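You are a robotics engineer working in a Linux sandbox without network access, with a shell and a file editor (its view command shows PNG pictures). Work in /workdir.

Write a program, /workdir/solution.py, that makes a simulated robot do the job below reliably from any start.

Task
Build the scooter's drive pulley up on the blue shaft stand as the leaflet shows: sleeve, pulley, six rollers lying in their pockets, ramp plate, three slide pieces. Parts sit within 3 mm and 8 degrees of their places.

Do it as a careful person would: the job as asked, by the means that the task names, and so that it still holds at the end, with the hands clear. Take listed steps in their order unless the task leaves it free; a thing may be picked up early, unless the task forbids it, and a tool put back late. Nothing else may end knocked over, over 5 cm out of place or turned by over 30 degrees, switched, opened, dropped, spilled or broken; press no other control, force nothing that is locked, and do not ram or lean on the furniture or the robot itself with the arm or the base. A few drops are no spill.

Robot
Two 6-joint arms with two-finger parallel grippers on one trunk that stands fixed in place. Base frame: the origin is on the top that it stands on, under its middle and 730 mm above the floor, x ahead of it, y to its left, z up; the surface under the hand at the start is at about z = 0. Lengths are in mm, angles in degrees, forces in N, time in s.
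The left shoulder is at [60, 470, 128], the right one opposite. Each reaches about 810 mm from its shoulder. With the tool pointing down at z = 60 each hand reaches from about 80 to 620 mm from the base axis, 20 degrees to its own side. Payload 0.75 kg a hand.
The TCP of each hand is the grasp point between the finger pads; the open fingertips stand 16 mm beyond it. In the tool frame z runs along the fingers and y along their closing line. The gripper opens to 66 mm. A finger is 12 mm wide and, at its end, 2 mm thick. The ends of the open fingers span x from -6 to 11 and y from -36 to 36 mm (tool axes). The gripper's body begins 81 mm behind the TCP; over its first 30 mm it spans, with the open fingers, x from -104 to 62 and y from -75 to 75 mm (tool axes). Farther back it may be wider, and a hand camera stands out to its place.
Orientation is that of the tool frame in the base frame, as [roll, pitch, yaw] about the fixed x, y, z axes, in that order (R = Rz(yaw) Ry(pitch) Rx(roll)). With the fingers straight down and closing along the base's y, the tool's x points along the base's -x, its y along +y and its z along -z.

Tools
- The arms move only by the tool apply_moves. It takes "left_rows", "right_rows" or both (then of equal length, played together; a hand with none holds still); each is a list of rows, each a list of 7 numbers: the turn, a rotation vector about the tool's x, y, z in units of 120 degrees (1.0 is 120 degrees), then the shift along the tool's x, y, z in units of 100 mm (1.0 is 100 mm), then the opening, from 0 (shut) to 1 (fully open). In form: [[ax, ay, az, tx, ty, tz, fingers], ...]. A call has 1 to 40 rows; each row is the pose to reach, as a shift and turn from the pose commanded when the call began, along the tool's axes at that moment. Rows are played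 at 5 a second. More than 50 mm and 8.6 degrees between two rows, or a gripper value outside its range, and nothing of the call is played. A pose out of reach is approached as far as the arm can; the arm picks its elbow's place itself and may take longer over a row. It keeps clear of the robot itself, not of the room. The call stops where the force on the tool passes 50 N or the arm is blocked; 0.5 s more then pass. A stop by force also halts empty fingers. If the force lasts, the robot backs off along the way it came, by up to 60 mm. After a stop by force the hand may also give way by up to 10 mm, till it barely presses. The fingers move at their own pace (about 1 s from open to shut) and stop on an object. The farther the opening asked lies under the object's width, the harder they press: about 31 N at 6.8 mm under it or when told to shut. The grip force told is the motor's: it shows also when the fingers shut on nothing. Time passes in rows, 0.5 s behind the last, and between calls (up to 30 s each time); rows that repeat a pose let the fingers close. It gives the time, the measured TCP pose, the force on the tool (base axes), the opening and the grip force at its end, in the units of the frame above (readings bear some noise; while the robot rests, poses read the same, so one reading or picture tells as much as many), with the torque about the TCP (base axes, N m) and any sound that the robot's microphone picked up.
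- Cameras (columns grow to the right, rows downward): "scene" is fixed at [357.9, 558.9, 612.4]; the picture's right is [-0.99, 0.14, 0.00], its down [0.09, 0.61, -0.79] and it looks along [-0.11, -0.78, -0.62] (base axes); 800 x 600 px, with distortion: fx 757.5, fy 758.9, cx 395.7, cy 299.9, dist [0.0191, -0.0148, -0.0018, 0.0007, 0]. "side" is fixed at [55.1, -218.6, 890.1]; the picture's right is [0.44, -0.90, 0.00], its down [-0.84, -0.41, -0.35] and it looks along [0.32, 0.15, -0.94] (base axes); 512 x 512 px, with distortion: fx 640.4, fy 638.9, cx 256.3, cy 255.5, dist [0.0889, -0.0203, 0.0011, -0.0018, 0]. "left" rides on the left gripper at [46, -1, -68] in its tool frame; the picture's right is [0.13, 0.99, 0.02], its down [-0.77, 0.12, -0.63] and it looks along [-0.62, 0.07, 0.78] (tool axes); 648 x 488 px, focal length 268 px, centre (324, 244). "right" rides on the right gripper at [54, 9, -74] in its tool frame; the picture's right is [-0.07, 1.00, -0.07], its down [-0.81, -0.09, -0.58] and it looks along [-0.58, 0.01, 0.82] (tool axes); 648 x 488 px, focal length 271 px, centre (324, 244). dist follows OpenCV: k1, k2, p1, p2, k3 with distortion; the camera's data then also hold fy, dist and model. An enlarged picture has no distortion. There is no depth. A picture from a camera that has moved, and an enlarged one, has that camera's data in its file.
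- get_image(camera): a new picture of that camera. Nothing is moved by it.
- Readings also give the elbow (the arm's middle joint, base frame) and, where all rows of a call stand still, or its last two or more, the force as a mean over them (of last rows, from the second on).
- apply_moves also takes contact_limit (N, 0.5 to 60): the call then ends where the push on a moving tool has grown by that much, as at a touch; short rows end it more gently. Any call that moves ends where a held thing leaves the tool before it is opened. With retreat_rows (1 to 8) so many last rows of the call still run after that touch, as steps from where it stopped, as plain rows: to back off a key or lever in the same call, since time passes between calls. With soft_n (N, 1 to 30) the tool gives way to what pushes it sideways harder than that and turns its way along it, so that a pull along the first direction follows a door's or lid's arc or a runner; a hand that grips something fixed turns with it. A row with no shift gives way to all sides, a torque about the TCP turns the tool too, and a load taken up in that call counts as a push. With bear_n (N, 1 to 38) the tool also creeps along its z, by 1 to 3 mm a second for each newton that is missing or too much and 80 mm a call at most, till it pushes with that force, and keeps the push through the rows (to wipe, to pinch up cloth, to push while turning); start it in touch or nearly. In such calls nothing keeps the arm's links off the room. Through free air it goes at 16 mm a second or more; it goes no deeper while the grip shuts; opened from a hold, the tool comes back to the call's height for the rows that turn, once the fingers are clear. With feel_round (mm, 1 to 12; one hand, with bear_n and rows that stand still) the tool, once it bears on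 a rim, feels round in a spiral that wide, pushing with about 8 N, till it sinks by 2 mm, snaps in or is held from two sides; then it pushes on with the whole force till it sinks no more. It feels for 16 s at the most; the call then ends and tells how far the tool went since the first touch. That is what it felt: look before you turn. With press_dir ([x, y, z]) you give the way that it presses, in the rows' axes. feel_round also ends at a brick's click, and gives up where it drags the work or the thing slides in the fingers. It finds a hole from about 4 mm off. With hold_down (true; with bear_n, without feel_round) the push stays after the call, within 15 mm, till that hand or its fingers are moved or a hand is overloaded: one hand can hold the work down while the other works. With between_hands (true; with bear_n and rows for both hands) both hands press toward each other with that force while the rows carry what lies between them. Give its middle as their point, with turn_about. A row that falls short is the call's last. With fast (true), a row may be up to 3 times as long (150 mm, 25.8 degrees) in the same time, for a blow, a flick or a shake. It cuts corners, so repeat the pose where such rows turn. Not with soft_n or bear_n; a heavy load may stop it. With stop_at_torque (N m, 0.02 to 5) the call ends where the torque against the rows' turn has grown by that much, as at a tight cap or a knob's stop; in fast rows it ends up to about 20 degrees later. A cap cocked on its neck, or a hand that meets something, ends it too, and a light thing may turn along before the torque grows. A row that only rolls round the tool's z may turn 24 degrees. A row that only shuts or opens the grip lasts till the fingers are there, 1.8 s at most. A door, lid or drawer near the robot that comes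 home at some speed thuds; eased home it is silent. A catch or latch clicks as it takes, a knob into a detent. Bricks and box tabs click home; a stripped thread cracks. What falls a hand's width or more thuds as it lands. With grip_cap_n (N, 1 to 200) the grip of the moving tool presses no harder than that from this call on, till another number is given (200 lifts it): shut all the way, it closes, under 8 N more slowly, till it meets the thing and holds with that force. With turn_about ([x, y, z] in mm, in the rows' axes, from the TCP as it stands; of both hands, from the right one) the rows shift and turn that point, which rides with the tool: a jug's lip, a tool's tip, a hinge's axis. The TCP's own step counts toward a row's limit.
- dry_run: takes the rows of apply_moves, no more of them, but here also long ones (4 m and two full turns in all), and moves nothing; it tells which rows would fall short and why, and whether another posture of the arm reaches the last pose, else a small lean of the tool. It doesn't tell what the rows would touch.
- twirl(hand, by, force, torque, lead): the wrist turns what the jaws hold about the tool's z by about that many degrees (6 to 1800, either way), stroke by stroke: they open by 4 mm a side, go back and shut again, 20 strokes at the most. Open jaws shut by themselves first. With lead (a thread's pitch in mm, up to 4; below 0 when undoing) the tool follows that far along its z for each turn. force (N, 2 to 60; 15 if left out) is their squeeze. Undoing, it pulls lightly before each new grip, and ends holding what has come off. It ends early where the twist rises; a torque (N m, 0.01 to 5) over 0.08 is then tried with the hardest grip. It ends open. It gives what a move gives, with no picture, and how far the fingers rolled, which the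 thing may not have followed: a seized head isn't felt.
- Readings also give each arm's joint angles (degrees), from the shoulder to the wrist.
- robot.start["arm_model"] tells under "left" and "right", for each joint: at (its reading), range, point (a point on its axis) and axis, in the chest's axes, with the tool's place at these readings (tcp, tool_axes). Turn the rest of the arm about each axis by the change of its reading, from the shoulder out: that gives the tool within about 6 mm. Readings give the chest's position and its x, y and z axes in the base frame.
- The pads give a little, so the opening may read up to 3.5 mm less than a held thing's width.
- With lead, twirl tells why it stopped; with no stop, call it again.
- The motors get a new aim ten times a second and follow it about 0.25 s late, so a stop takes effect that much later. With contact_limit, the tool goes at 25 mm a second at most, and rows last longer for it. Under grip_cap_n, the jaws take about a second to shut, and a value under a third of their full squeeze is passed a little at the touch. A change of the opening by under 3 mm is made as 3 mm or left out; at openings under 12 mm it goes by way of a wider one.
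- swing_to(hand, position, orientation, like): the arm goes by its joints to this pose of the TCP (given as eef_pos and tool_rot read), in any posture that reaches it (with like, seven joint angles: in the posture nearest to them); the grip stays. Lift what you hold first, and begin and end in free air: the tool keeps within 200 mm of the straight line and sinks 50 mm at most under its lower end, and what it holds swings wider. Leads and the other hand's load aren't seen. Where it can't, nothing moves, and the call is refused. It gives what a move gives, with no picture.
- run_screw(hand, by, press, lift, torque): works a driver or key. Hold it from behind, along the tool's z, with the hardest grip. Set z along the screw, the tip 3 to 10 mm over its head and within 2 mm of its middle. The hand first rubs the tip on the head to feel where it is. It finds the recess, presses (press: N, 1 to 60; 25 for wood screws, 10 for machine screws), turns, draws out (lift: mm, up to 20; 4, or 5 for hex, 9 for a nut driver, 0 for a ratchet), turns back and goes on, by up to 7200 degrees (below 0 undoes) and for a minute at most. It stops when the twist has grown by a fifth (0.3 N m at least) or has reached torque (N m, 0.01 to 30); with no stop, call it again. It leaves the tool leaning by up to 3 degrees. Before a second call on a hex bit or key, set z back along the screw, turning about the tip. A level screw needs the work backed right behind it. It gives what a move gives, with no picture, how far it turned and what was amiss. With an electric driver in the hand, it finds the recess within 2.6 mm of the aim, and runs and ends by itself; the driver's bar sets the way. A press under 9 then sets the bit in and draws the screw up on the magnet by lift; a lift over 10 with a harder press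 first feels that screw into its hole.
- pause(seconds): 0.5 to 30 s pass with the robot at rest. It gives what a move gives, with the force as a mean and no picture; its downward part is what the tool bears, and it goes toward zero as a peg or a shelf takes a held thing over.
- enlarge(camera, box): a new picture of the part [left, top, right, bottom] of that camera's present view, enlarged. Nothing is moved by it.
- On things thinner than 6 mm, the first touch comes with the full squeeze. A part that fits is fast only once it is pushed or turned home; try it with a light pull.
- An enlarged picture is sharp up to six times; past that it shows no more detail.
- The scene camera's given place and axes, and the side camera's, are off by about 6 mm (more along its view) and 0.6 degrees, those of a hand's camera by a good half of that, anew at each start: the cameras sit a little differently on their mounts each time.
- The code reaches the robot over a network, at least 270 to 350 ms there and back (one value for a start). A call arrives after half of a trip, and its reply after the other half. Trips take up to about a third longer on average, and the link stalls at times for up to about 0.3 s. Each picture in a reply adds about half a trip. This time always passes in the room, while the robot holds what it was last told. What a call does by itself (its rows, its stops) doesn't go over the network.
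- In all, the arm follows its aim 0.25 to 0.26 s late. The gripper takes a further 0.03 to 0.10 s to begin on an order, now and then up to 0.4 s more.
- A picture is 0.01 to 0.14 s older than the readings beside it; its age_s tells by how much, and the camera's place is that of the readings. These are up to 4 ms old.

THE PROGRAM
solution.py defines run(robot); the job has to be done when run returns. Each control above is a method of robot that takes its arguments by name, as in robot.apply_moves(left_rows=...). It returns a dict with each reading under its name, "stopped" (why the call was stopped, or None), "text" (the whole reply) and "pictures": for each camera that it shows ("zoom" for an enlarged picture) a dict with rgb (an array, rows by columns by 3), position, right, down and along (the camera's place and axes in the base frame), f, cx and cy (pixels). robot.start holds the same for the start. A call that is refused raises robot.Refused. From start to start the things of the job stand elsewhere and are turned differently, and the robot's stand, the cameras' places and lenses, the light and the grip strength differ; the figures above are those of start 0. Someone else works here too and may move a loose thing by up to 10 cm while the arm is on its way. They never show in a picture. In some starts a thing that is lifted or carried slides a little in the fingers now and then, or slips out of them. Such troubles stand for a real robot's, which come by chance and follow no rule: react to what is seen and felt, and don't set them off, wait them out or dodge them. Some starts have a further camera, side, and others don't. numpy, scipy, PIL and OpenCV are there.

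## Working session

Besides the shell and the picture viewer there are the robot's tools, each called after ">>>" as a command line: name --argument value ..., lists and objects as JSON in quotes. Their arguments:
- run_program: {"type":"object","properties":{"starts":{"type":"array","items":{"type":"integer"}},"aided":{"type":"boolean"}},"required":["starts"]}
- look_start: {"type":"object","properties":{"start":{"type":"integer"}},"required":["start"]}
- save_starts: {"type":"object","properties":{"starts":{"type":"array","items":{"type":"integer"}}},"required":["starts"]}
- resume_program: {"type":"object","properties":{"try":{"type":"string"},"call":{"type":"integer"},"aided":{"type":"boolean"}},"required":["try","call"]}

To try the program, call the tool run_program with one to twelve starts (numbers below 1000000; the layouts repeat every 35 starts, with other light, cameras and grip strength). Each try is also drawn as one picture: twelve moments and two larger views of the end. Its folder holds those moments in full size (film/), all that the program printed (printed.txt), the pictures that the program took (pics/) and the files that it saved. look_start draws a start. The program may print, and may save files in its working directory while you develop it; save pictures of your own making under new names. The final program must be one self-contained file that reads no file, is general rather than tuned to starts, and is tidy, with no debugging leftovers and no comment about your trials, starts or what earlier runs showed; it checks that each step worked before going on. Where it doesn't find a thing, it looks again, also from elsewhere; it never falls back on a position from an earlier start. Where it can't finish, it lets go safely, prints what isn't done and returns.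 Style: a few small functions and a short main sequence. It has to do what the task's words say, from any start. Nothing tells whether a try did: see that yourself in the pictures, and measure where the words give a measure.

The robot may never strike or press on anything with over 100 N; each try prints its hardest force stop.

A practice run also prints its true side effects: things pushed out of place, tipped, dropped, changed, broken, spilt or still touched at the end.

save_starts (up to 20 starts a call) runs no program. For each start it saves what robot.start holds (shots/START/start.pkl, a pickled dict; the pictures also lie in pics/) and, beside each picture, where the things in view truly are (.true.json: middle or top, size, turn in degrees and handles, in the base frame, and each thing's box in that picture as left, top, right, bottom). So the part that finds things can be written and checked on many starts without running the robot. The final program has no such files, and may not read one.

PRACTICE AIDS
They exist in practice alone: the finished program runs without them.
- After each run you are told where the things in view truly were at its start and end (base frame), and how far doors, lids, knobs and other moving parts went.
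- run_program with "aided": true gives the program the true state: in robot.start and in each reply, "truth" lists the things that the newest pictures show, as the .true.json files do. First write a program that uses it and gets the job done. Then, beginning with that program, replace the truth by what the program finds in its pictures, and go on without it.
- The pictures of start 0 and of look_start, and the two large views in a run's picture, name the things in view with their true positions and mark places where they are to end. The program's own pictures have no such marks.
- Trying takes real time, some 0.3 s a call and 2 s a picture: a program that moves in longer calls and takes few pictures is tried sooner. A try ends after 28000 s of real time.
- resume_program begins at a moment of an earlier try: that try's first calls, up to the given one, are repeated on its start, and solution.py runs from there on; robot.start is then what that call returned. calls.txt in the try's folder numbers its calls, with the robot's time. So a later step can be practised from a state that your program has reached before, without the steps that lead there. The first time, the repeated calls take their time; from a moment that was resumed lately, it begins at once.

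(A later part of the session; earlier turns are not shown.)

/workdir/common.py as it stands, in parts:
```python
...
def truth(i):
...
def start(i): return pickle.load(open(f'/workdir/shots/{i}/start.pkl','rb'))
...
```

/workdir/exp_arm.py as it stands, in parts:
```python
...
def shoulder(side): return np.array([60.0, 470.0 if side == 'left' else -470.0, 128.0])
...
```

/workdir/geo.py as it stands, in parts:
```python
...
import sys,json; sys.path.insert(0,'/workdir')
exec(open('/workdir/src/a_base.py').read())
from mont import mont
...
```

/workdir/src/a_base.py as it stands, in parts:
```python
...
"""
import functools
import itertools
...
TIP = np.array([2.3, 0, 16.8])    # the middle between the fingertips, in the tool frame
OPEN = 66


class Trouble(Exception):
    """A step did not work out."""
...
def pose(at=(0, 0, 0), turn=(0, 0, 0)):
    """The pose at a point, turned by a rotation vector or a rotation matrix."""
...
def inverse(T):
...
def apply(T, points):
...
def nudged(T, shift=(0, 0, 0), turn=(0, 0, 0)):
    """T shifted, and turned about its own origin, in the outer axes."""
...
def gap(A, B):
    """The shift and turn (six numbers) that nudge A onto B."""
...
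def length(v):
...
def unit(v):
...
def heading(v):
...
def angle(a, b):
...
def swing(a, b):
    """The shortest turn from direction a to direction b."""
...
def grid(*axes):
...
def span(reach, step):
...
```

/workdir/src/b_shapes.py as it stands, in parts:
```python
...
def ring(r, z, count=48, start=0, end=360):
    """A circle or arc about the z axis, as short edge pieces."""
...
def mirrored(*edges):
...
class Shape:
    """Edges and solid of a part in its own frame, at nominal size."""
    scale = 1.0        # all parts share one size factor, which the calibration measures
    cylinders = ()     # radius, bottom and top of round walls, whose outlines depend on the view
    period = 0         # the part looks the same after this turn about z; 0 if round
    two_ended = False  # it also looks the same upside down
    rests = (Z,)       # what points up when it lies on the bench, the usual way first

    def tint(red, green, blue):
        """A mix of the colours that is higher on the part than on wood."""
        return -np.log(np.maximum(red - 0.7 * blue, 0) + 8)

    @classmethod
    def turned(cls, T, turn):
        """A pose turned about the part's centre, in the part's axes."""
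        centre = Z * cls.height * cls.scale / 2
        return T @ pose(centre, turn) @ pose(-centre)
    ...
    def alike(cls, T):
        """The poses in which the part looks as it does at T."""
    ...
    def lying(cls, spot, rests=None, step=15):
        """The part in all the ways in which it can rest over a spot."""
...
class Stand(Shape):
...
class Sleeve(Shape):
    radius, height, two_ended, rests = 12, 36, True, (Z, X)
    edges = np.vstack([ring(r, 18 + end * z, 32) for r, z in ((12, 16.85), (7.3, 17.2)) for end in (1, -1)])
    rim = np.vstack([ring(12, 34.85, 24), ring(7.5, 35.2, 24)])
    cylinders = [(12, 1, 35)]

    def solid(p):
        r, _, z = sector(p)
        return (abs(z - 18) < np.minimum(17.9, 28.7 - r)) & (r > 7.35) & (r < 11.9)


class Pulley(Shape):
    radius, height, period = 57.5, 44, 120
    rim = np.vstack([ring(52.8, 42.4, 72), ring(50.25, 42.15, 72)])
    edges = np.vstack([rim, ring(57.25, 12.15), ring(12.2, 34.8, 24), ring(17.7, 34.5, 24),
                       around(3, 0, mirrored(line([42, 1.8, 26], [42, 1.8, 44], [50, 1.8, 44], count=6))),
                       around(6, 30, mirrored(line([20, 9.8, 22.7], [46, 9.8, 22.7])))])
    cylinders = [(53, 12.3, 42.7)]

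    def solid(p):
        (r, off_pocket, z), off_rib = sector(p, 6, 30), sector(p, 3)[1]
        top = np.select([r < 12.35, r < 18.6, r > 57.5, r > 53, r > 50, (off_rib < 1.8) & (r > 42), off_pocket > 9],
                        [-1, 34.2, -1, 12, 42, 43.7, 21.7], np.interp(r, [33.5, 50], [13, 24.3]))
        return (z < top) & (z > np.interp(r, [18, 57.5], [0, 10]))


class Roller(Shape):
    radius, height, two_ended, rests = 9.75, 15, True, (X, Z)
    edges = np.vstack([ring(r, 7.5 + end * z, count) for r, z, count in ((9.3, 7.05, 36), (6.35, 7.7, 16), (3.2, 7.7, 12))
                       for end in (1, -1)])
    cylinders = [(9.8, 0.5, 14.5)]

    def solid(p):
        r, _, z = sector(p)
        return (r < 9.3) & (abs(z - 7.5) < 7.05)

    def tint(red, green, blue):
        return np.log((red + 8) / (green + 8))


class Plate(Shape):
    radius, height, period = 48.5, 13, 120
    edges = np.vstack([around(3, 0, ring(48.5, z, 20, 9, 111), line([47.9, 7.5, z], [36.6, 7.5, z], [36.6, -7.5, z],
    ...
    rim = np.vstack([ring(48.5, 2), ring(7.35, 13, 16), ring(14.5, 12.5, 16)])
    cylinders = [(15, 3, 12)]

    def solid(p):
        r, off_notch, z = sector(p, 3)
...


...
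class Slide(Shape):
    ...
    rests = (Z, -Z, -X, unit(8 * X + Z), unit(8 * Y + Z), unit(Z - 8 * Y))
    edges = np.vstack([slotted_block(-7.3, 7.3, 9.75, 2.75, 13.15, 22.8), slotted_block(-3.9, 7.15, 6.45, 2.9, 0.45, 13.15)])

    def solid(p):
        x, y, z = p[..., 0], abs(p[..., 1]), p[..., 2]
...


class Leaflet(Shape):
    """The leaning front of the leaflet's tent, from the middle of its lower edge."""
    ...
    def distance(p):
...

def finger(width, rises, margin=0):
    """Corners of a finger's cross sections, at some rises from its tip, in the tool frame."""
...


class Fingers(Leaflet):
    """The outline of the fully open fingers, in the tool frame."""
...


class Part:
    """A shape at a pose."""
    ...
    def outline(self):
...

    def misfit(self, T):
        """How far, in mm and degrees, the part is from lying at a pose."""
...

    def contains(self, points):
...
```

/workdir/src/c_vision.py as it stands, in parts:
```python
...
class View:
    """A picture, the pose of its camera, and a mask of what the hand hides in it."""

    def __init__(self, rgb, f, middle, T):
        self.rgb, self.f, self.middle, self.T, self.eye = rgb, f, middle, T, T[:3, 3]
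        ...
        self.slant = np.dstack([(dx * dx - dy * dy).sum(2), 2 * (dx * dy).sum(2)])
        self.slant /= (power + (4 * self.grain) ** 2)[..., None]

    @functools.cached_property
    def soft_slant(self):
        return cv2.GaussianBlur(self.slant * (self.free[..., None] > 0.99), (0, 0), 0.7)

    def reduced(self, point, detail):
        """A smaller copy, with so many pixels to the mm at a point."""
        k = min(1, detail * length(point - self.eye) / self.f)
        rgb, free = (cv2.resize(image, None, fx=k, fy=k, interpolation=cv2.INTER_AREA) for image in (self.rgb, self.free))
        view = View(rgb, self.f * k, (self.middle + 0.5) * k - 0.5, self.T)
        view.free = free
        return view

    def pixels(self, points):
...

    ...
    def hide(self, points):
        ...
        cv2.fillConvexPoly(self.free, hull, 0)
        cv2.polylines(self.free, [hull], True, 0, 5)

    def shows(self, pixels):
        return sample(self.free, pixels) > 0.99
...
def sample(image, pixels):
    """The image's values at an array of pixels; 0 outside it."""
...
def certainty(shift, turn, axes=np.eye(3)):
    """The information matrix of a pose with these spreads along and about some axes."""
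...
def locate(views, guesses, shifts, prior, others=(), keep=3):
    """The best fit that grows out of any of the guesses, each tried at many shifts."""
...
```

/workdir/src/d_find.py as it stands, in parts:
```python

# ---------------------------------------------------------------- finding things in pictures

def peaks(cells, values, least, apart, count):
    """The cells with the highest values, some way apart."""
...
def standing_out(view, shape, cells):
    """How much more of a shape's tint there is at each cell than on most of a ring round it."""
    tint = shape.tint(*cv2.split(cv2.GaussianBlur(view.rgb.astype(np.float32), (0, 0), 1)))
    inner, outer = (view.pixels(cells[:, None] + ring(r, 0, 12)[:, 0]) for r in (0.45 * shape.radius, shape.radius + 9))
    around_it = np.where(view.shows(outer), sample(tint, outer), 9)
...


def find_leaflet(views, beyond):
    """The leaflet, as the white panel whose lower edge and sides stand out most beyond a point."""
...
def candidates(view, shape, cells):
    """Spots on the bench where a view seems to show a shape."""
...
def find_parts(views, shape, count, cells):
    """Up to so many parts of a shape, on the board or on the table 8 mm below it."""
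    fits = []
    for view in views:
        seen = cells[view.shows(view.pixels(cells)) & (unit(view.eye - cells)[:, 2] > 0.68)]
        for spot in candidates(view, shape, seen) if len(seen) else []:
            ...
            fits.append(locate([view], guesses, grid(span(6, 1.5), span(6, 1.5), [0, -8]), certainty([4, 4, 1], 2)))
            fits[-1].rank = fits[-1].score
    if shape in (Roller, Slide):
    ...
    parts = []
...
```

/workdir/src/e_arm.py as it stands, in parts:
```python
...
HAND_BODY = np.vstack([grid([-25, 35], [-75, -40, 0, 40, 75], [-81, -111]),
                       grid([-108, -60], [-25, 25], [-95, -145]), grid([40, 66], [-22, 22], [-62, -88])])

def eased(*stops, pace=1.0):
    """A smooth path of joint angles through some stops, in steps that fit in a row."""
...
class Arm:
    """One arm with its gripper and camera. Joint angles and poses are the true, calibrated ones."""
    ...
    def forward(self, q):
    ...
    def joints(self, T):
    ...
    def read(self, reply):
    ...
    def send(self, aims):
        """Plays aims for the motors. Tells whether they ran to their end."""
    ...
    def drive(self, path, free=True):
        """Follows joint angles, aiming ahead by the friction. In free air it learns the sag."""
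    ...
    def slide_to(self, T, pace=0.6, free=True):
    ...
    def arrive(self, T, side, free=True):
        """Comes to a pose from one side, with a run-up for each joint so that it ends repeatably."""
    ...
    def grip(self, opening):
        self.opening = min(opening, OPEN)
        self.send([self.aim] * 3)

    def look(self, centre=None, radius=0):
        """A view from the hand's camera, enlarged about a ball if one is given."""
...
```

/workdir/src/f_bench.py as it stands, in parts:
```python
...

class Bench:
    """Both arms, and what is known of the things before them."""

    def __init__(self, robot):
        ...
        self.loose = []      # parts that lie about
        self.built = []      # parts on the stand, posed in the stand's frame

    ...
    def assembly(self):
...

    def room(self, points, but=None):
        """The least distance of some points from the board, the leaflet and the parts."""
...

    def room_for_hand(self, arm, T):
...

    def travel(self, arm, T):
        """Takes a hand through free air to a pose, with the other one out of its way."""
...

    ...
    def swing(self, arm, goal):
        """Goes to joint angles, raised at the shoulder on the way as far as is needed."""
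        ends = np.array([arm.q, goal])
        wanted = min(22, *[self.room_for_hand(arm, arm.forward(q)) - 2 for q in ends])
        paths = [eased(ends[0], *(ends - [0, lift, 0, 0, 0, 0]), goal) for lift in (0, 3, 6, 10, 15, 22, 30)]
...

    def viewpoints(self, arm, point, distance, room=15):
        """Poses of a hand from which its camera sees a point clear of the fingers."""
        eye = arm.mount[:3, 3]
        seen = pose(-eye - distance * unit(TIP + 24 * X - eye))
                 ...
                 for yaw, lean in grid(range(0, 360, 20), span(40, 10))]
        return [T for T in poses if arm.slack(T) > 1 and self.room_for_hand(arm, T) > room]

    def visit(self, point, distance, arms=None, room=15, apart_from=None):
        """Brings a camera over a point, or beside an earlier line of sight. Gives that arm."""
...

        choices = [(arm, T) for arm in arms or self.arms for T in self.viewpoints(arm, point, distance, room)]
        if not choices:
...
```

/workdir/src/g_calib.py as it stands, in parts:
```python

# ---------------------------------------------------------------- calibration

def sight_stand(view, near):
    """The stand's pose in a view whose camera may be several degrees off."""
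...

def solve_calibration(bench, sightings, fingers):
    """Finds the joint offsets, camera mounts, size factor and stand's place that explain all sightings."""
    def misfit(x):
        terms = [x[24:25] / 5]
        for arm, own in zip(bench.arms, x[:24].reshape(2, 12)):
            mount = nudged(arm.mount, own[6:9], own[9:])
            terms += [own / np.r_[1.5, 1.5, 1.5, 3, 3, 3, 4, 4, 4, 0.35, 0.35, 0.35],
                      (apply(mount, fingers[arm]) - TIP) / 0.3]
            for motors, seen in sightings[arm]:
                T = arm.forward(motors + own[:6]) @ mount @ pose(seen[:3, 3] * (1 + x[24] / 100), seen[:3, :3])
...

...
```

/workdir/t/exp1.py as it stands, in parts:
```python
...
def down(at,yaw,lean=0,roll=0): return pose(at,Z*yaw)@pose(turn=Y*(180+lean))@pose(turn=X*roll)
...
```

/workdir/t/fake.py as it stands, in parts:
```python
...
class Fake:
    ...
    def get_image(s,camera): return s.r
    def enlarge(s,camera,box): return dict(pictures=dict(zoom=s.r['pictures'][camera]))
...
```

```bash
cd /workdir && python3 - <<'E'
s=open('src/b_shapes.py').read()
s=s.replace("the usual way first\n","the usual way first\n    grips = ()         # closing axis, width, middle, and how far past it the fingertips may go; the best first\n")
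s=s.replace("    cylinders = [(12, 1, 35)]\n","    cylinders = [(12, 1, 35)]\n    grips = [(Y, 24, 26 * Z, [6])]\n")
s=s.replace("    cylinders = [(53, 12.3, 42.7)]\n","    cylinders = [(53, 12.3, 42.7)]\n    grips = [(Y, 37.2, 28 * Z, [8])]\n")
s=s.replace("    cylinders = [(9.8, 0.5, 14.5)]\n","    cylinders = [(9.8, 0.5, 14.5)]\n    grips = [(Z, 15, 7.5 * Z, [3.5]), (Y, 19.5, 7.5 * Z, [5, 1.5])]\n")
s=s.replace("    cylinders = [(15, 3, 12)]\n","    cylinders = [(15, 3, 12)]\n    grips = [(axis, 30, 8.5 * Z, [4, 2.5]) for axis in ring(1, 0, 4, 0, 60)[:, 0]]\n")
s=s.replace("0.45, 13.15)])\n","0.45, 13.15)])\n    grips = [(Y, 20, 18.5 * Z - 1.5 * X, [4, 2.5, 0]), (X, 15, 18 * Z, [4.5, 1]), (Z, 23, 11.5 * Z + X, [3])]\n")
s=s.replace("13.15, 22.8), slotted","13.15, 22.8),\n                       slotted")
a=s.index("def finger("); b=s.index("class Fingers")
s=s[:a]+'''@functools.cache
def finger(width, margin=0):
    """Points on one finger in the tool frame, with a margin on all sides but the pad's."""
    return np.array([[x, width / 2 + y, TIP[2] - rise + margin * (rise == 0)]
                     for rise in (0, 3, 6, 10, 15, 20, 26, 33, 42, 55, 75)
                     for x in np.linspace(-2.6 - 0.36 * rise - margin, 7.2 + 0.33 * rise + margin, 4)
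                     for y in (0.1 * rise, 2.3 + 0.44 * rise + margin)])


'''+s[b:]
open('src/b_shapes.py','w').write(s)

s=open('src/e_arm.py').read()
s=s.replace("grid([40, 66], [-22, 22], [-62, -88])])","grid([40, 66], [-22, 22], [-62, -88]),\n                       grid([-35, 35], [-35, 35], [-200])])")
s=s.replace("self.send([self.aim] * 3)","self.send([self.aim] * 2)")
a=s.index("    def look(")
s=s[:a]+'''    def view(self, picture):
        middle = np.array([picture['cx'], picture['cy']]) - 0.5
        view = View(picture['rgb'], picture['f'], middle, self.T @ self.mount)
        for side in (1, -1):
            view.hide(apply(self.T, finger(self.width) * [1, side, 1]))
        return view

    def look(self, points=None):
        """A new view from the hand's camera, enlarged to some points if they are given."""
        if points is None:
            return self.view(self.robot.get_image(camera=self.side)['pictures'][self.side])
        p = apply(inverse(self.T @ self.mount), points)
        pixels = np.clip(self.size / 2 + self.f * p[:, :2] / np.maximum(p[:, 2:], 1), 0, self.size)
        half = self.size / 2 * max(1 / 6, *(np.ptp(pixels, axis=0) / self.size))
        middle = np.clip((pixels.min(0) + pixels.max(0)) / 2, half, self.size - half)
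        box = np.r_[middle - half, middle + half].round().astype(int).tolist()
        return self.view(self.robot.enlarge(camera=self.side, box=box)['pictures']['zoom'])
'''
open('src/e_arm.py','w').write(s)

s=open('src/b_shapes.py').read()
s=s.replace('''    def misfit(self''','''    def surroundings(self, margin):
        return (self.outline()[:, None] + margin * np.vstack([np.eye(3), -np.eye(3)])).reshape(-1, 3)

    def misfit(self''')
open('src/b_shapes.py','w').write(s)

s=open('src/c_vision.py').read()
s=s.replace('''    @functools.cached_property
    def soft_slant(self):
        return cv2.GaussianBlur(self.slant * (self.free[..., None] > 0.99), (0, 0), 0.7)

''','').replace('''** 2)[..., None]
''','''** 2)[..., None]
        self.soft_slant = cv2.GaussianBlur(self.slant, (0, 0), 0.7) * self.free[..., None]
''').replace("def __init__(self, rgb, f, middle, T):","def __init__(self, rgb, f, middle, T, free=None):").replace("np.float32)\n        dx, dy","np.float32) if free is None else free\n        dx, dy")
s=s.replace('''        view = View(rgb, self.f * k, (self.middle + 0.5) * k - 0.5, self.T)
        view.free = free
        return view
''','''        return View(rgb, self.f * k, (self.middle + 0.5) * k - 0.5, self.T, free)
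''').replace('''True, 0, 5)
''','''True, 0, 5)
        self.soft_slant *= self.free[..., None]
''')
open('src/c_vision.py','w').write(s)

s=open('src/d_find.py').read()
s=s.replace("[:, 2] > 0.68)]","[:, 2] > 0.72)]").replace("fits[-1].rank = fits[-1].score","fits[-1].rank = fits[-1].score + 0.5 * (unit(view.eye - spot)[2] - 0.9)")
open('src/d_find.py','w').write(s)

s=open('src/f_bench.py').read()
a=s.index("    def room(self"); b=s.index("    def travel(")
s=s[:a]+s[b:]
s=s.replace('''class Bench:''','''class Room:
    """The free space over the bench, with each part taken for a round column."""

    def __init__(self, bench, but=None):
        self.level, self.leaflet = bench.level, bench.leaflet
        self.parts = [part for part in bench.loose + bench.assembly() if part is not but]
        self.middles = np.reshape([part.centre[:2] for part in self.parts], (-1, 2))
        self.radii = np.array([length((part.outline() - part.centre)[:, :2]).max() for part in self.parts])
        self.tops = np.array([part.outline()[:, 2].max() for part in self.parts])

    def from_leaflet(self, points):
        return Leaflet.distance(apply(inverse(self.leaflet.T), points)).min() if self.leaflet else np.inf

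    def from_parts(self, points):
        return np.maximum(length(points[:, None, :2] - self.middles) - self.radii, points[:, 2:] - self.tops).min(0)

    def around(self, points):
        return min(points[:, 2].min() - self.level, self.from_leaflet(points), *self.from_parts(points))

    def for_hand(self, arm, T):
        load = [arm.held.outline()[::4]] if arm.held else []
        return self.around(apply(T, np.vstack([HAND_BODY, mirrored(finger(arm.opening)), *load])))

    def touches(self, points):
        return any(part.contains(points).any() for part, apart in zip(self.parts, self.from_parts(points)) if apart < 1)


class Bench:''')
s=s.replace("ends = np.array([arm.q, goal])","ends, room = np.array([arm.q, goal]), Room(self)").replace("self.room_for_hand(arm, arm.f","room.for_hand(arm, arm.f")
s=s.replace("distance, room=15):","distance, margin=15):").replace("eye = arm.mount[:3, 3]","eye, room = arm.mount[:3, 3], Room(self)").replace("self.room_for_hand(arm, T) > room]","room.for_hand(arm, T) > margin]")
s=s.replace("arms=None, room=15, apart_from","arms=None, apart_from").replace("point, distance, room)]","point, distance)]")
s=s.replace("        self.built = []  ","        self.spots = []      # flat, empty spots that both hands reach, the best first\n        self.built = []  ")
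s=s.replace('''        choices = [(arm, T)''','''        for arm in self.arms:
            arm.opening = arm.opening if arm.held else OPEN
        choices = [(arm, T)''')
open('src/f_bench.py','w').write(s)

s=open('src/g_calib.py').read()
s=s.replace("[1.5, 1.5, 1.5, 3, 3, 3, 4, 4, 4, 0.35, 0.35, 0.35]","[1.5, 0.8, 0.8, 3, 3, 3, 4, 4, 4, 0.35, 0.35, 0.35]").replace("- calibration","- calibration and survey")
s=s.replace('''def solve_calibration''','''def find_stand(bench):
    """Looks over the bench for the blue stand. Gives the view that shows it."""
    cells = grid(np.arange(100, 480, 4), span(280, 4), [bench.level])
    for x, y in ((270, 0), (270, 140), (270, -140), (170, 0), (350, 0)):
        view = bench.visit(np.array([x, y, bench.level]), 330).look()
        for spot in peaks(cells, standing_out(view, Stand, cells + 10 * Z), 0.2, 80, 2):
            stand = sight_stand(view, spot)
            if stand.score > 0.55 and angle(stand.T[:3, 2], Z) < 12:
                bench.stand = Part(Stand, pose([*stand.T[:2, 3], bench.level]))
                return view
    raise Trouble('the stand is not to be seen')


def varied_postures(bench, arm, count):
    """Joint angles, as unlike each other as can be, from which a camera sees the stand."""
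    centre = bench.stand.centre - 12 * Z
    qs = np.array([arm.joints(T) for T in bench.viewpoints(arm, centre, 200, 35)
                   if angle(apply(T, arm.mount[:3, 3]) - centre, Z) < 33])
    if len(qs) < count:
        raise Trouble('the stand is out of reach')
    chosen = [qs[qs[:, 5].argmin()]]
    while len(chosen) < count:
        chosen.append(qs[np.min([length((qs - q) * [3, 3, 3, 3, 3, 1]) for q in chosen], 0).argmax()])
    return sorted(chosen, key=lambda q: -q[5] * arm.q[5])


def sight_from_all_sides(bench, arm):
    """The stand, with the motors' angles, from several postures, and the fingertips, all in the camera's frame."""
    sightings, pictures = [], []
    for q in varied_postures(bench, arm, 5):
        bench.travel(arm, arm.forward(q))
        view = arm.look()
        stand = sight_stand(view, bench.stand.T[:3, 3])
        pictures.append(view.rgb)
        if stand.score > 0.55:
            sightings.append((arm.motors, inverse(view.T) @ stand.T))
    still = View(np.mean(pictures, 0), view.f, view.middle, arm.mount)
    fingers = locate([still], [Part(Fingers, pose())], grid(span(11, 1), span(11, 1), span(12, 2)), certainty(10, 0.3))
    return sightings, apply(inverse(arm.mount) @ fingers.T, TIP)


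def solve_calibration''').replace("(bench, sightings, fingers):","(bench, seen_by_arms):").replace("for arm, own in zip(bench.arms, x[:24].reshape(2, 12)):","for arm, own, (sightings, tips) in zip(bench.arms, x[:24].reshape(2, 12), seen_by_arms):").replace("fingers[arm]","tips").replace("sightings[arm]","sightings")
s+='''

def calibrate(bench, pictures):
    """Finds the stand and the leaflet, and calibrates both arms on the stand."""
    views = [arm.view(pictures[arm.side]) for arm in bench.arms]
    for _ in range(3):
        views.append(find_stand(bench))
        bench.leaflet = find_leaflet(views, bench.stand.T[:3, 3] - BOARD * Z)
        seen_by_arms = [sight_from_all_sides(bench, arm) for arm in bench.arms]
        x, agreeing = solve_calibration(bench, seen_by_arms)
        if agreeing > 0.92 and all(len(sightings) > 3 for sightings, _ in seen_by_arms):
            for arm, own in zip(bench.arms, x[:24].reshape(2, 12)):
                arm.offsets, arm.mount = own[:6], nudged(arm.mount, own[6:9], own[9:])
            Shape.scale, bench.stand.T = 1 + x[24] / 100, pose(x[25:])
            return
    raise Trouble('the views of the stand do not agree')


def cover(bench, cells, start):
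    """Views that between them show nearly all of some cells of the bench from above."""
    views, halo = [], np.vstack([ring(22, 0, 6)[:, 0], 36 * Z])
    for arm in sorted(bench.arms, key=lambda arm: arm is not bench.working):
        while len(mine := cells[cells[:, 1] * arm.shoulder[1] > 0]) > 6:
            crowd = (length(mine[:, None] - mine) < 115).sum(1)
            target = mine[np.argsort(-crowd + length(mine - start) / 25)[0]]
            cells = cells[length(cells - target) > 45]
            with contextlib.suppress(Trouble):
                views.append(bench.visit(target, 280, [arm]).look())
                shown = views[-1].shows(views[-1].pixels(cells[:, None] + halo)).all(1)
                cells = cells[~shown | (unit(views[-1].eye - cells)[:, 2] < 0.76)]
    return views


def flat_spots(views, cells):
    """The cells in the order of how plain their surroundings look."""
    roughness = np.zeros(len(cells))
    for view in views:
        pixels = view.pixels(cells[:, None] + grid(span(24, 1.5), span(24, 1.5), [0]))
        shown = view.shows(pixels).all(1) & (unit(view.eye - cells)[:, 2] > 0.7)
        roughness = np.maximum(roughness, shown * np.percentile(length(sample(view.soft_slant, pixels)), 98, axis=1))
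    return cells[np.argsort(np.where(roughness > 0, roughness, 2) + length(cells - 130 * X) / 1000)]


def survey(bench, wanted, wider=0):
    """Finds the leaflet, so many loose parts of each shape, and spots on which to set a part down."""
    foot = bench.stand.T[:3, 3]

    def cells(step):
        spots = grid(np.arange(100 - wider / 4, 550 + wider / 2, step), foot[1] + span(280 + wider, step), foot[2:])
        return spots[apply(inverse(bench.leaflet.T), spots)[:, 0] < wider / 2] if bench.leaflet else spots

    views = cover(bench, cells(20), foot + wider * X)
    bench.leaflet = find_leaflet(views, foot - BOARD * Z) or bench.leaflet
    bench.loose, known = [], [bench.leaflet] * bool(bench.leaflet) + bench.assembly()
    for shape in (Pulley, Plate, Roller, Sleeve, Slide):
        for view, part in itertools.product(views, known):
            view.hide(part.outline())
        known = find_parts(views, shape, wanted[shape], cells(2)) if wanted[shape] else []
        bench.loose += known
    bench.spots = flat_spots(views, grid(np.arange(120, 400, 15), span(75, 15), foot[2:]))
'''
open('src/g_calib.py','w').write(s)
s=open('src/a_base.py').read().replace("import functools","import collections\nimport contextlib\nimport functools").replace("OPEN = 66\n","OPEN = 66                         # the fingers' full opening\nBOARD = 8                         # how far the board's top is over the table\n"); open('src/a_base.py','w').write(s)
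s=open('src/d_find.py').read().replace("[0, -8]","[0, -BOARD]").replace("table 8 mm below it","table beside it"); open('src/d_find.py','w').write(s)
E
cat > src/h_plan.py <<'E'


# ---------------------------------------------------------------- choosing a hand and a grip

Hold = collections.namedtuple('Hold', 'T width cost fitting')    # the tool in a part's frame
Stance = collections.namedtuple('Stance', 'cost T opening')      # a part's pose as a hold takes it or leaves it
Move = collections.namedtuple('Move', 'cost arm hold start end final')


@functools.cache
def holds(shape):
    """All the ways of holding a shape. Only those across its first grip's width can fit it."""
    found = []
    for axis, width, middle, depths in shape.grips:
        turns = [0] if axis is Z and not shape.period else range(0, 360, 10)
        for sign, turn, depth in itertools.product((1, -1), turns, depths):
            T = pose(middle * Shape.scale, swing(Y, sign * axis)) @ pose(turn=Y * turn) @ pose(Z * depth - TIP)
            found.append(Hold(T, width * Shape.scale, 0.4 * (depths[0] - depth), width == shape.grips[0][1]))
    return found


def lookout(bench, held, T):
    """The pose near T from which the camera sees the stand past the held part."""
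    ahead = unit(T[:3, 0] * [1, 1, 0])
    to_stand = (bench.stand.centre - apply(T, held.centre)) @ ahead
    back = max(0, (-10 if held.shape in (Roller, Slide) else held.shape.radius + 22) - to_stand)
    return nudged(T, Z * (bench.level + Stand.height + 12 - apply(T, held.outline())[:, 2].min()) - back * ahead)


def tightness(room, T, width, floor):
    """How nearly a hand at T, open a little more than a width, touches anything; and that opening."""
    body = room.around(apply(T, HAND_BODY))
    choices = []
    for spare in (12, 7):
        fingers = [apply(T, mirrored(finger(width + spare, margin))) for margin in (0, 1.2, 3)]
        gaps = np.array([body - 4, room.from_leaflet(fingers[0]) - 2, 3 * (fingers[0][:, 2].min() - floor)])
        if gaps.min() > 0:
            scrapes = sum(cost for cost, points in zip((8, 1.5, 0.5), fingers) if room.touches(points))
            choices.append((scrapes + np.maximum(0, 1.5 - gaps / 4).sum() + (12 - spare) / 10, width + spare))
        if body < 4 or choices and choices[0][0] <= 0.5:
            break
    return min(choices, default=(np.inf, 0))


def stances(bench, room, shape, poses, fitting=False):
    """For each arm and hold, the easiest stance at a part that lies in one of some poses."""
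    best = {}
    floor = Part(shape, poses[0]).outline()[:, 2].min()
    for same, (index, hold) in itertools.product([T for P in poses for T in shape.alike(P)], enumerate(holds(shape))):
        T = same @ hold.T
        if T[2, 2] > -0.55 or abs(T[2, 1]) > 0.5 or fitting and not hold.fitting:
            continue
        before = lookout(bench, Part(shape, inverse(hold.T)), T) if fitting else T @ pose(-STAND_OFF * Z)
        over = nudged(T, Z * max(20, before[2, 3] - T[2, 3]) if fitting else 20 * Z)
        slacks = {arm: min(map(arm.slack, (before, over))) for arm in bench.arms if arm.slack(T) > 2}
        if max(slacks.values(), default=0) < 2 or room.around(apply(before, HAND_BODY)) < 6:
            continue
        cost, opening = tightness(room, T, hold.width, floor)
        cost += (angle(T[:3, 2], -Z) / 25) ** 2 + 10 * T[2, 1] ** 2 + hold.cost / 2
        if fitting:
            cost += length((before - T)[:2, 3]) / 25 * (shape in (Roller, Slide))
        for arm, slack in slacks.items():
            stance = Stance(cost + max(0, 1.5 - slack / 6), same, opening)
            if slack >= 2 and stance.cost < best.get((arm, index), [np.inf])[0]:
                best[arm, index] = stance
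    return best


def easiest(shape, starts, ends, extra=0, final=False):
    """The easiest move between two sets of stances."""
    moves = [Move(starts[key].cost + ends[key].cost + extra, key[0], holds(shape)[key[1]], starts[key], ends[key], final)
             for key in starts if key in ends]
    return min(moves, key=lambda move: move.cost, default=Move(np.inf, *[None] * 5))


def free_spot(bench, room):
    return max(bench.spots, key=lambda spot: min(45, *room.from_parts(spot[None])))


def plan(bench, part, seats, regrip):
    """The next move that brings a part to one of the seats: straight there, or to a spot for another grip or hand."""
    shape, room = part.shape, Room(bench, part)
    here = stances(bench, Room(bench), shape, [part.T])
    there = stances(bench, room, shape, [bench.stand.T @ seat for seat in seats], fitting=True)
    best = easiest(shape, here, there, final=True)
    for rests in (shape.rests[:1], shape.rests):
        if not here or not there or best.cost < regrip + sum(min(s.cost for s in end.values()) for end in (here, there)):
            break
        stops = [stances(bench, room, shape, [rest.T]) for rest in shape.lying(free_spot(bench, room), rests, 30)]
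        onward = [easiest(shape, stop, there, regrip).cost for stop in stops]
        for _ in range(2 * (len(rests) > 1)):
            onward = [min(own, *[easiest(shape, stop, other, cost + regrip).cost for other, cost in zip(stops, onward)])
                      for stop, own in zip(stops, onward)]
        best = min(best, *[easiest(shape, here, *pair) for pair in zip(stops, onward)], key=lambda move: move.cost)
        if best.cost < 2 * regrip + 8:
            break
    if not best.arm:
        raise Trouble('no hand can take it and fit it')
    return best
E
sed -i 's/^BOARD = 8 .*/&\nSTAND_OFF = 48                    # from how far back a hand looks at what it is about to take/' src/a_base.py
cat > src/i_handle.py <<'E'


# ---------------------------------------------------------------- taking and placing

def turned_about(part, axis, turns):
    """Copies of a part, turned about an outer axis through its centre."""
    return [Part(part.shape, pose(part.centre, axis * turn) @ pose(-part.centre) @ part.T) for turn in turns]


def inspect(bench, part):
    """Looks closely at a small part from two sides, to learn how it lies."""
    arm = bench.visit(part.centre, 150, [min(bench.arms, key=lambda arm: length(arm.shoulder - part.centre))])
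    views = [arm.look(part.surroundings(28))]
    spot = np.r_[part.centre[:2], max(bench.level, part.outline()[:, 2].min())]
    spots = candidates(views[0].reduced(spot, 1.2), part.shape, spot + grid(span(24, 1.5), span(24, 1.5), [-4]))
    if not spots:
        raise Trouble('it is no longer where it was')
    spot = min(spots, key=lambda near: length(near - spot))
    views.append(bench.visit(spot + 11 * Z, 150, [arm], views[0].eye).look(spot + grid([-28, 28], [-28, 28], [0, 30])))
    shifts, prior = grid(span(7, 1), span(7, 1), [0]), certainty(5, 5)
    fit = locate(views, part.shape.lying(spot), shifts, prior, keep=8)
    if fit.score < 0.64:
        ups = list(unit(np.vstack([Z, -Z, *[ring(1, z, n)[:, 0] for z, n in ((0, 12), (0.6, 10), (-0.6, 10), (1.7, 6), (-1.7, 6))]])))
        tumbled = locate(views, part.shape.lying(spot, ups, 20), shifts, certainty(5, 12), keep=30)
        fit = max(fit, tumbled, key=lambda fit: fit.score)
    fit = locate(views, [fit], grid(span(1, 1), span(1, 1), [0]), certainty(4, 5))
    if fit.score < 0.5:
        raise Trouble('it is no longer where it was')
    part.T = fit.T


def back_off(arm, shift):
    """Draws a hand straight back, as far as it reaches that way."""
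    goals = [nudged(arm.T, share * shift) for share in (1, 0.75, 0.5, 0.3)]
    goal = max(goals, key=lambda T: min(0, arm.slack(T)))
    arm.slide_to(goal, free=False)


def take(bench, part, move):
    """Looks once more from just before the part, grips it and lifts it."""
    arm, hold, expected = move.arm, move.hold, Part(part.shape, move.start.T)
    arm.opening = move.start.opening
    bench.travel(arm, expected.T @ hold.T @ pose(-STAND_OFF * Z))
    guesses = turned_about(expected, Z, sorted(span(8, 4), key=abs))
    seen = locate([arm.look(expected.surroundings(15))], guesses, grid(span(12, 1), span(12, 1), [0]), certainty([4, 4, 1], 2))
    if seen.score < 0.5:
        raise Trouble('it is no longer where it was')
    if not part.shape.period:
        seen.T = nudged(expected.T, seen.T[:3, 3] - expected.T[:3, 3], swing(expected.T[:3, 2], seen.T[:3, 2]))
    part.T, T = seen.T, seen.T @ hold.T
    if min(arm.slack(T), arm.slack(nudged(T, 20 * Z))) < -2:
        raise Trouble('it is out of reach')
    arm.slide_to(T @ pose(-18 * Z))
    for _ in range(3):
        arm.slide_to(T, pace=0.4, free=False)
        miss = gap(arm.T, seen.T @ hold.T)[:3]
        if length(miss) < 1.8:
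            break
        T = nudged(seen.T @ hold.T, np.clip(0.7 * miss, -2, 2))
    if length(miss) < 4:
        arm.grip(0)
    if not -4 < arm.width - hold.width < 1.5:
        arm.grip(move.start.opening)
        back_off(arm, -STAND_OFF * T[:3, 2])
        raise Trouble('the fingers missed it')
    bench.loose.remove(part)
    arm.held = Part(part.shape, inverse(hold.T))
    back_off(arm, 35 * Z)


def let_go(arm, rise):
    arm.drive([arm.q], free=False)
    arm.held = None
    arm.grip(arm.width + 9)
    back_off(arm, rise * unit(Z - arm.T[:3, 2]))


def set_down(bench, arm, T):
    """Lowers the held part till the board, or the table beside it, bears it, and lets go."""
    bench.travel(arm, nudged(T, 20 * Z))
    arm.slide_to(nudged(T, 7 * Z), pace=0.4)
    for depth in (4, 4 + BOARD):
        arm.slide_to(nudged(T, -depth * Z), pace=0.3, free=False)
        if arm.T[2, 3] > T[2, 3] - depth + 2.5:
            break
    let_go(arm, 35)


def sight_held(arm, view):
    """Measures how the held part sits in the fingers, where it can slide and swivel between the pads."""
    axes, part = arm.T[:3, :3], Part(arm.held.shape, arm.T @ arm.held.T)
    guesses = turned_about(part, axes[:, 1], [0] if part.shape is Roller else span(15, 3))
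    shifts = grid(span(6, 1), span(1, 1), span(6, 1.5)) @ axes.T
    seen = locate([view], guesses, shifts, certainty([2, 0.5, 1], [0.5, 4, 0.5 if part.shape is Slide else 3], axes), keep=5)
    if seen.score < 0.4:
        raise Trouble('it sits askew in the fingers')
    arm.held.T = inverse(arm.T) @ seen.T
    view.hide(seen.outline())


def sight_assembly(bench, view, turns=(0,)):
    """Measures where the stand is: by the pulley once that is on, whose ribs then give the stand's frame its yaw."""
    parts = bench.assembly()
    mark = next((part for part in parts if part.shape is Pulley), bench.stand)
    others = [part for part in parts if part is not mark]
    seen = locate([view], turned_about(mark, Z, turns), grid(span(12, 1.5), span(12, 1.5), [0]),
                  certainty([4, 4, 1], [0.4, 0.4, 3]), others)
    if seen.score < 0.5:
        raise Trouble('the stand is no longer where it was')
    return seen.T @ inverse(mark.T) @ bench.stand.T


def upright(T):
    """A sighting of the stand without its tilt, kept true at the height of the work."""
    return pose(apply(T, 50 * Z) - 50 * Z, Z * heading(T[:3, 0]))


def hover(arm, T):
    for _ in range(3):
        arm.arrive(T, 10 * Z)
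        if length(gap(arm.T, T)[:2]) < 1:
            break


def push_home(arm, T, lead):
    """Lowers the held part onto its seat, stirring gently where it catches. Tells whether it got there."""
    arm.slide_to(nudged(T, lead + max(-2, arm.T[2, 3] - T[2, 3] - 14) * Z), pace=0.25, free=False)
    stir, sunk = 0, np.inf
    for _ in range(8):
        short = arm.T[2, 3] - T[2, 3]
        stir = stir + 1 if sunk - short < 6 else 0
        if short < 1.5 or stir > 3:
            break
        sunk, low = short, nudged(T, max(-4, short - 12) * Z)
        circle = [arm.joints(nudged(low, offset)) for offset in ring(0.9 * stir, 0, 8)[:, 0]] if stir else []
        arm.drive([*eased(arm.q, arm.joints(low), pace=0.25), *circle, arm.joints(low)], free=False)
    return arm.T[2, 3] - T[2, 3] < 3


def fit_in(bench, arm, step, seat):
    """Brings the held part over its seat, aims by the camera, and puts it in."""
    for _ in range(4):
        planned = bench.stand.T @ seat @ inverse(arm.held.T)
        bench.travel(arm, lookout(bench, arm.held, planned))
        view = arm.look(np.vstack([bench.stand.surroundings(4), apply(arm.T, arm.held.surroundings(6))]))
        sight_held(arm, view)
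        bench.stand.T = upright(sight_assembly(bench, view, span(6, 3)))
        T = bench.stand.T @ seat @ inverse(arm.held.T)
        lead = -step.lead * (bench.stand.T @ seat)[:3, 0]
        over = nudged(T, lead + (step.depth * Shape.scale + 6) * Z)
        if min(arm.slack(T), arm.slack(nudged(over, 10 * Z))) < -2:
            raise Trouble('its seat is out of reach')
        hover(arm, over)
        if push_home(arm, T, lead):
            return let_go(arm, 45)
        back_off(arm, (over[2, 3] - arm.T[2, 3] + 12) * Z)
    raise Trouble('it does not go in')
E
cat > src/j_job.py <<'E'


# ---------------------------------------------------------------- the job

# seats: in the stand's frame; depth: how far a part sinks from its first touch; release: where, from its
# seat, it is let go; lead: how far toward the shaft it starts, to find its guide before its opening
Step = collections.namedtuple('Step', 'name shape seats depth release lead', defaults=[(0, 0, 0), 0])
STEPS = [
    Step('sleeve', Sleeve, [pose(10 * Z)], 54),
    Step('pulley', Pulley, [pose(10 * Z)], 54),
    Step('rollers', Roller, [pose(turn=Z * yaw) @ pose([29, 7.5, 32.75], X * 90) for yaw in range(30, 360, 60)],
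         18, (1.8, 4.8, 0)),
    Step('ramp plate', Plate, [pose(46 * Z)], 18),
    Step('slide pieces', Slide, [pose(turn=Z * yaw) @ pose([41.3, 0, 36]) for yaw in (0, 120, 240)], 18, lead=1.2),
]


def sized(T):
    return pose(T[:3, 3] * Shape.scale, T[:3, :3])


def empty_seats(bench, step):
    """Looks at the stand, notes which of a step's parts sit as they should, and gives the other seats."""
    bench.built = [part for part in bench.built if part.shape is not step.shape]
    arm = bench.visit(bench.stand.centre + 10 * Z, 165, [bench.working])
    view = arm.look(bench.stand.surroundings(6))
    seats = [sized(seat) for seat in step.seats]
    if step.shape is Pulley:
        bench.built.append(Part(Pulley, seats[0]))
        with contextlib.suppress(Trouble):
            bench.stand.T = upright(sight_assembly(bench, view, span(60, 4)))
            return []
        bench.built.pop()
        return seats
    frame = sight_assembly(bench, view, span(6, 3))
    bench.stand.T, others, empty = upright(frame), bench.assembly(), []
    for seat in seats:
        guesses = turned_about(Part(step.shape, frame @ seat), Z, span(4, 4))
        seen = locate([view], guesses, grid(span(2, 1), span(2, 1), [0]), certainty(1.5, 3), others)
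        shift, turn = seen.misfit(frame @ seat)
        if seen.score > 0.5 and shift < 2.7 and turn < 7:
            bench.built.append(Part(step.shape, seat))
        else:
            empty.append(seat)
    return empty


def missing(bench):
    return {step.shape: len(step.seats) - sum(part.shape is step.shape for part in bench.built) for step in STEPS}


def next_part(bench, shape):
    """The loose part of a shape that has the most room round it; it is searched for if none is known."""
    for wider in (0, 60, 140, None):
        parts = [part for part in bench.loose if part.shape is shape]
        if parts:
            return max(parts, key=lambda part: min(Room(bench, part).from_parts(part.centre[None])))
        if wider is None:
            raise Trouble('none is to be seen')
        survey(bench, missing(bench), wider)


def bring(bench, step, seats):
    """Brings one part to an empty seat, by way of a free spot where it needs another grip or hand."""
    part = next_part(bench, step.shape)
    if step.shape is Pulley:
        seats = [seats[0] @ pose(turn=Z * yaw) for yaw in range(0, 60, 15)]
    for regrip in (4, 6, 8, 12, 20):
        if step.shape.radius < 20:
            inspect(bench, part)
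        move = plan(bench, part, [seat @ pose(step.release) for seat in seats], regrip)
        take(bench, part, move)
        if move.final:
            return fit_in(bench, move.arm, step, inverse(bench.stand.T) @ move.end.T)
        set_down(bench, move.arm, move.end.T @ move.hold.T)
        part.T = move.end.T
        bench.loose.append(part)


def build(bench, step):
    seats = [sized(seat) for seat in step.seats]
    for _ in range(len(seats) + 2):
        bring(bench, step, seats)
        seats = empty_seats(bench, step)
        if not seats:
            return
    raise Trouble('too many attempts')


def run(robot):
    bench = Bench(robot)
    calibrate(bench, robot.start['pictures'])
    for step in STEPS:
        build(bench, step)
E
cat > t/dbg.py <<'E'


# ---- development tracing
import pickle,time,traceback
np.set_printoptions(suppress=True,linewidth=200,precision=1)
LOG=[]; _out=open('trace.txt','w'); _S=dict(t=0,calls=0,stack=[],bench=None)
def _say(*a): print('%4d c%d p%d'%(_S['t'],_S['calls'],len(LOG)-1),' '*len(_S['stack']),*a,file=_out,flush=True)
def _d(p): return f"{p.shape.__name__} {p.centre} yaw {heading(p.T[:3,0] if p.shape.period else p.T[:3,2]):.1f} tilt {angle(p.T[:3,2],Z):.1f}"
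class _Robot:
    def __init__(s,r): s.r=r; s.start=r.start; s.Refused=r.Refused
    def __getattr__(s,n):
        def f(**k):
            r=getattr(s.r,n)(**k); _S['calls']+=1; _S['t']=r.get('time',_S['t']); _S['truth']=r.get('truth'); _S['reply']=r
            if r.get('stopped'): _say('STOPPED',r['stopped'])
            return r
        return f
_view=Arm.view
def _v(arm,p):
    v=_view(arm,p); v.n=len(LOG); B=_S['bench']
    LOG.append(dict(tag='/'.join(_S['stack']),side=arm.side,rgb=cv2.imencode('.png',v.rgb)[1],f=v.f,middle=v.middle,T=v.T,tool=arm.T,motors=arm.motors,width=arm.width,scale=Shape.scale,truth=_S.get('truth'),fits=[],
        held=arm.held and (arm.held.shape.__name__,arm.held.T),stand=B.stand and B.stand.T,leaflet=B.leaflet and B.leaflet.T,built=[(p.shape.__name__,p.T) for p in B.built],loose=[(p.shape.__name__,p.T) for p in B.loose])); return v
Arm.view=_v
_init=Bench.__init__
def _i(s,r): _S['bench']=s; _init(s,r)
Bench.__init__=_i
def _wrap(name,after=None,owner=None):
    f=getattr(owner,name) if owner else globals()[name]
    def g(*a,**k):
        _S['stack'].append(name); t=time.process_time()
        try: r=f(*a,**k)
        except Trouble as e:
            if not hasattr(e,'said'): e.said=1; _say('TROUBLE',name,e)
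            raise
        finally: _S['stack'].pop()
        m=after(r,*a,**k) if after else ''
        if m is not None: _say(name,m,'(%.0fs)'%(time.process_time()-t) if time.process_time()-t>3 else '')
        return r
    setattr(owner,name,g) if owner else globals().__setitem__(name,g)
def _loc(r,views,guesses,*a,**k):
    for v,f in zip(views,r.fits):
        if hasattr(v,'n'): LOG[v.n]['fits'].append((f.shape.__name__,f.T,f.score))
    if not {'survey','calibrate'}&set(_S['stack']): return f"{_d(r)} score {r.score:.2f} moved {r.centre-guesses[0].centre}"
_wrap('locate',_loc)
_wrap('solve_calibration',lambda r,*a:f'{r[0][24:]} {r[1]:.2f} {r[0][:6]} {r[0][12:18]}')
_wrap('survey',lambda r,b,*a,**k:'; '.join(f'{p.shape.__name__[:3]} {p.centre.round()} {getattr(p,"rank",0):.2f}' for p in b.loose)+f' spot {b.spots[0]}')
_wrap('plan',lambda m,*a:f'{m.arm.side} final={m.final} cost {m.cost:.1f}={m.start.cost:.1f}+{m.end.cost:.1f} w {m.hold.width:.0f} open {m.start.opening:.0f} lean {angle((m.start.T@m.hold.T)[:3,2],-Z):.0f},{angle((m.end.T@m.hold.T)[:3,2],-Z):.0f}')
_wrap('grip',lambda r,a,o:f'{o:.1f} -> {a.width}',Arm)
_wrap('slide_to',lambda r,a,T,**k:f'{gap(T,a.T)}' if 'back_off' not in _S['stack'] else None,Arm)
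_wrap('arrive',lambda r,a,T,*b,**k:f'{gap(T,a.T)}',Arm)
_wrap('drive',lambda r,a,p,**k:f'{a.T[:3,3]} n{len(p)} F{_S["reply"][a.side+"_force"]}' if _S['stack'][-1:]==['push_home'] else None,Arm) if 0 else None
_dr=Arm.drive
def _drive(a,p,free=True):
    _dr(a,p,free)
    if _S['stack'][-1:]==['push_home']: _say('push',gap(_S['goal'],a.T),len(p),_S['reply'][a.side+'_force'])
Arm.drive=_drive
_ph=push_home
def push_home(arm,T,*a,**k): _S['goal']=T; return _ph(arm,T,*a,**k)
_wrap('push_home',lambda r,*a,**k:r)
_sh=sight_held
def sight_held(arm,view,*a):
    b=Part(arm.held.shape,arm.held.T); r=_sh(arm,view,*a); _say('in hand',arm.held.centre-b.centre,gap(b.T,arm.held.T)[3:]); return r
_wrap('empty_seats',lambda r,b,s:f'{s.name} {len(r)}')
for _n in 'calibrate inspect take set_down fit_in sight_held sight_assembly'.split(): _wrap(_n,lambda *a,**k:None)
_run=run
def run(robot):
    try: _run(_Robot(robot)); print('end')
    except Exception: print(traceback.format_exc()[-500:]); _say(traceback.format_exc())
    finally: pickle.dump(LOG,open('log.pkl','wb'))
E
cat > mk.sh <<'E'
cd /workdir; cat src/[a-y]_*.py $1 > solution.py; python3 -c "import ast;ast.parse(open('solution.py').read())"; wc -l solution.py; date
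E
cat > t/p1.py <<'E'
exec(open("/workdir/dev.py").read())
SH={'drive':Pulley,'gold':Plate,'red r':Roller,'steel':Sleeve,'black':Slide}
def bench_of(i):
    class R: start=common.start(i)
    B=Bench(R); tr=common.truth(i); get=lambda n:[t for t in tr if n in t['name']]
    Shape.scale=get('board')[0]['size'][0]/500; holds.cache_clear()
    foot=lambda t:np.r_[t['centre'][:2],t['foot_top_z'][0]]
    B.stand=Part(Stand,pose(foot(get('stand')[0]))); t=get('leaflet')[0]; B.leaflet=Part(Leaflet,pose(foot(t),Z*(t['yaw']+90))@pose(X*-96.5))
    for n,sh in SH.items():
        for t in get(n): B.loose+=turned_about(sh.lying(foot(t),[sh.rests[4 if sh is Slide and t['tilt']>30 else 0]])[0],Z,[t['yaw']+90*(sh is Roller)])
    B.spots=grid([125],[0],[B.level]); return B
if __name__=='__main__':
  for i in map(int,sys.argv[1:]):
    B=bench_of(i); out=[]; t0=time.time()
    for step in STEPS:
        seats=[sized(s) for s in step.seats]
        while seats:
            part=next_part(B,step.shape); ss=[seats[0]@pose(turn=Z*y) for y in range(0,60,15)] if step.shape is Pulley else seats; o=step.shape.__name__[:3]
            for rg in (4,6,8,12):
                try: m=plan(B,part,[s@pose(step.release) for s in ss],rg)
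                except Trouble: o+=' FAIL'; m=None; break
                o+=f' {m.arm.side[0].upper()}{m.start.cost:.1f}+{m.end.cost:.1f}'; part.T=m.end.T
                if m.final: break
            B.loose.remove(part); k=int(np.argmin([part.misfit(B.stand.T@s)[0] for s in seats])); B.built.append(Part(step.shape,seats.pop(k))); out.append(o)
            if step.shape is Pulley and m: B.stand.T=m.end.T@inverse(B.built[-1].T)
    print(i,f'{time.time()-t0:.0f}s',' | '.join(out),flush=True)
E
python3 t/p1.py 0 16 22 > /tmp/o1 2>&1 & python3 t/p1.py 9 15 26; wait; cat /tmp/o1
```

```text
9 8s Sle L0.0+0.0 | Pul L0.0+0.0 | Rol L0.0+1.0 | Rol R0.0+1.0 | Rol R0.0+1.0 | Rol R0.0+1.0 | Rol R0.0+1.0 | Rol R0.4+1.0 | Pla R0.5+0.0 | Sli L0.5+1.5 | Sli L0.5+1.0 | Sli L0.5+1.8
15 7s Sle L0.0+0.0 | Pul L0.0+0.0 | Rol R0.0+1.0 | Rol R0.0+1.0 | Rol R0.0+1.0 | Rol R0.0+1.0 | Rol R0.0+1.0 | Rol R0.0+1.0 | Pla R0.8+0.3 | Sli L0.5+1.0 | Sli L0.5+1.0 | Sli R0.5+1.9
26 7s Sle L0.0+0.0 | Pul L0.0+0.0 | Rol R0.0+1.2 | Rol R0.0+1.6 | Rol R0.0+3.4 | Rol L0.0+1.0 | Rol L0.5+1.0 | Rol L0.0+1.0 | Pla R1.0+0.5 | Sli L0.5+1.0 | Sli L1.1+1.0 | Sli L1.4+3.1
0 7s Sle R0.0+0.0 | Pul L0.7+0.2 | Rol L0.6+1.0 | Rol R0.0+1.0 | Rol R0.0+1.0 | Rol R0.0+1.0 | Rol R0.9+1.0 | Rol R0.0+1.3 | Pla R0.5+0.0 | Sli R0.0+1.0 | Sli R0.0+1.0 | Sli R0.0+1.3
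16 8s Sle L0.0+0.0 | Pul L0.0+0.0 | Rol R0.0+1.0 | Rol R0.0+1.0 | Rol R0.0+1.0 | Rol L0.4+1.0 | Rol R0.0+1.1 | Rol L1.4+1.4 | Pla R0.5+0.0 | Sli L0.0+1.0 | Sli R2.3+1.9 | Sli R0.0+1.3
22 18s Sle L0.0+0.0 | Pul L0.0+0.0 | Rol L0.0+1.0 | Rol R0.0+1.0 | Rol R0.0+1.0 | Rol L0.6+1.0 | Rol R0.0+0.0 L0.0+1.0 | Rol L1.5+1.0 | Pla R1.0+0.5 | Sli L1.3+0.5 R2.9+2.6 L0.0+0.5 | Sli R0.5+2.2 | Sli L0.0+1.7
```

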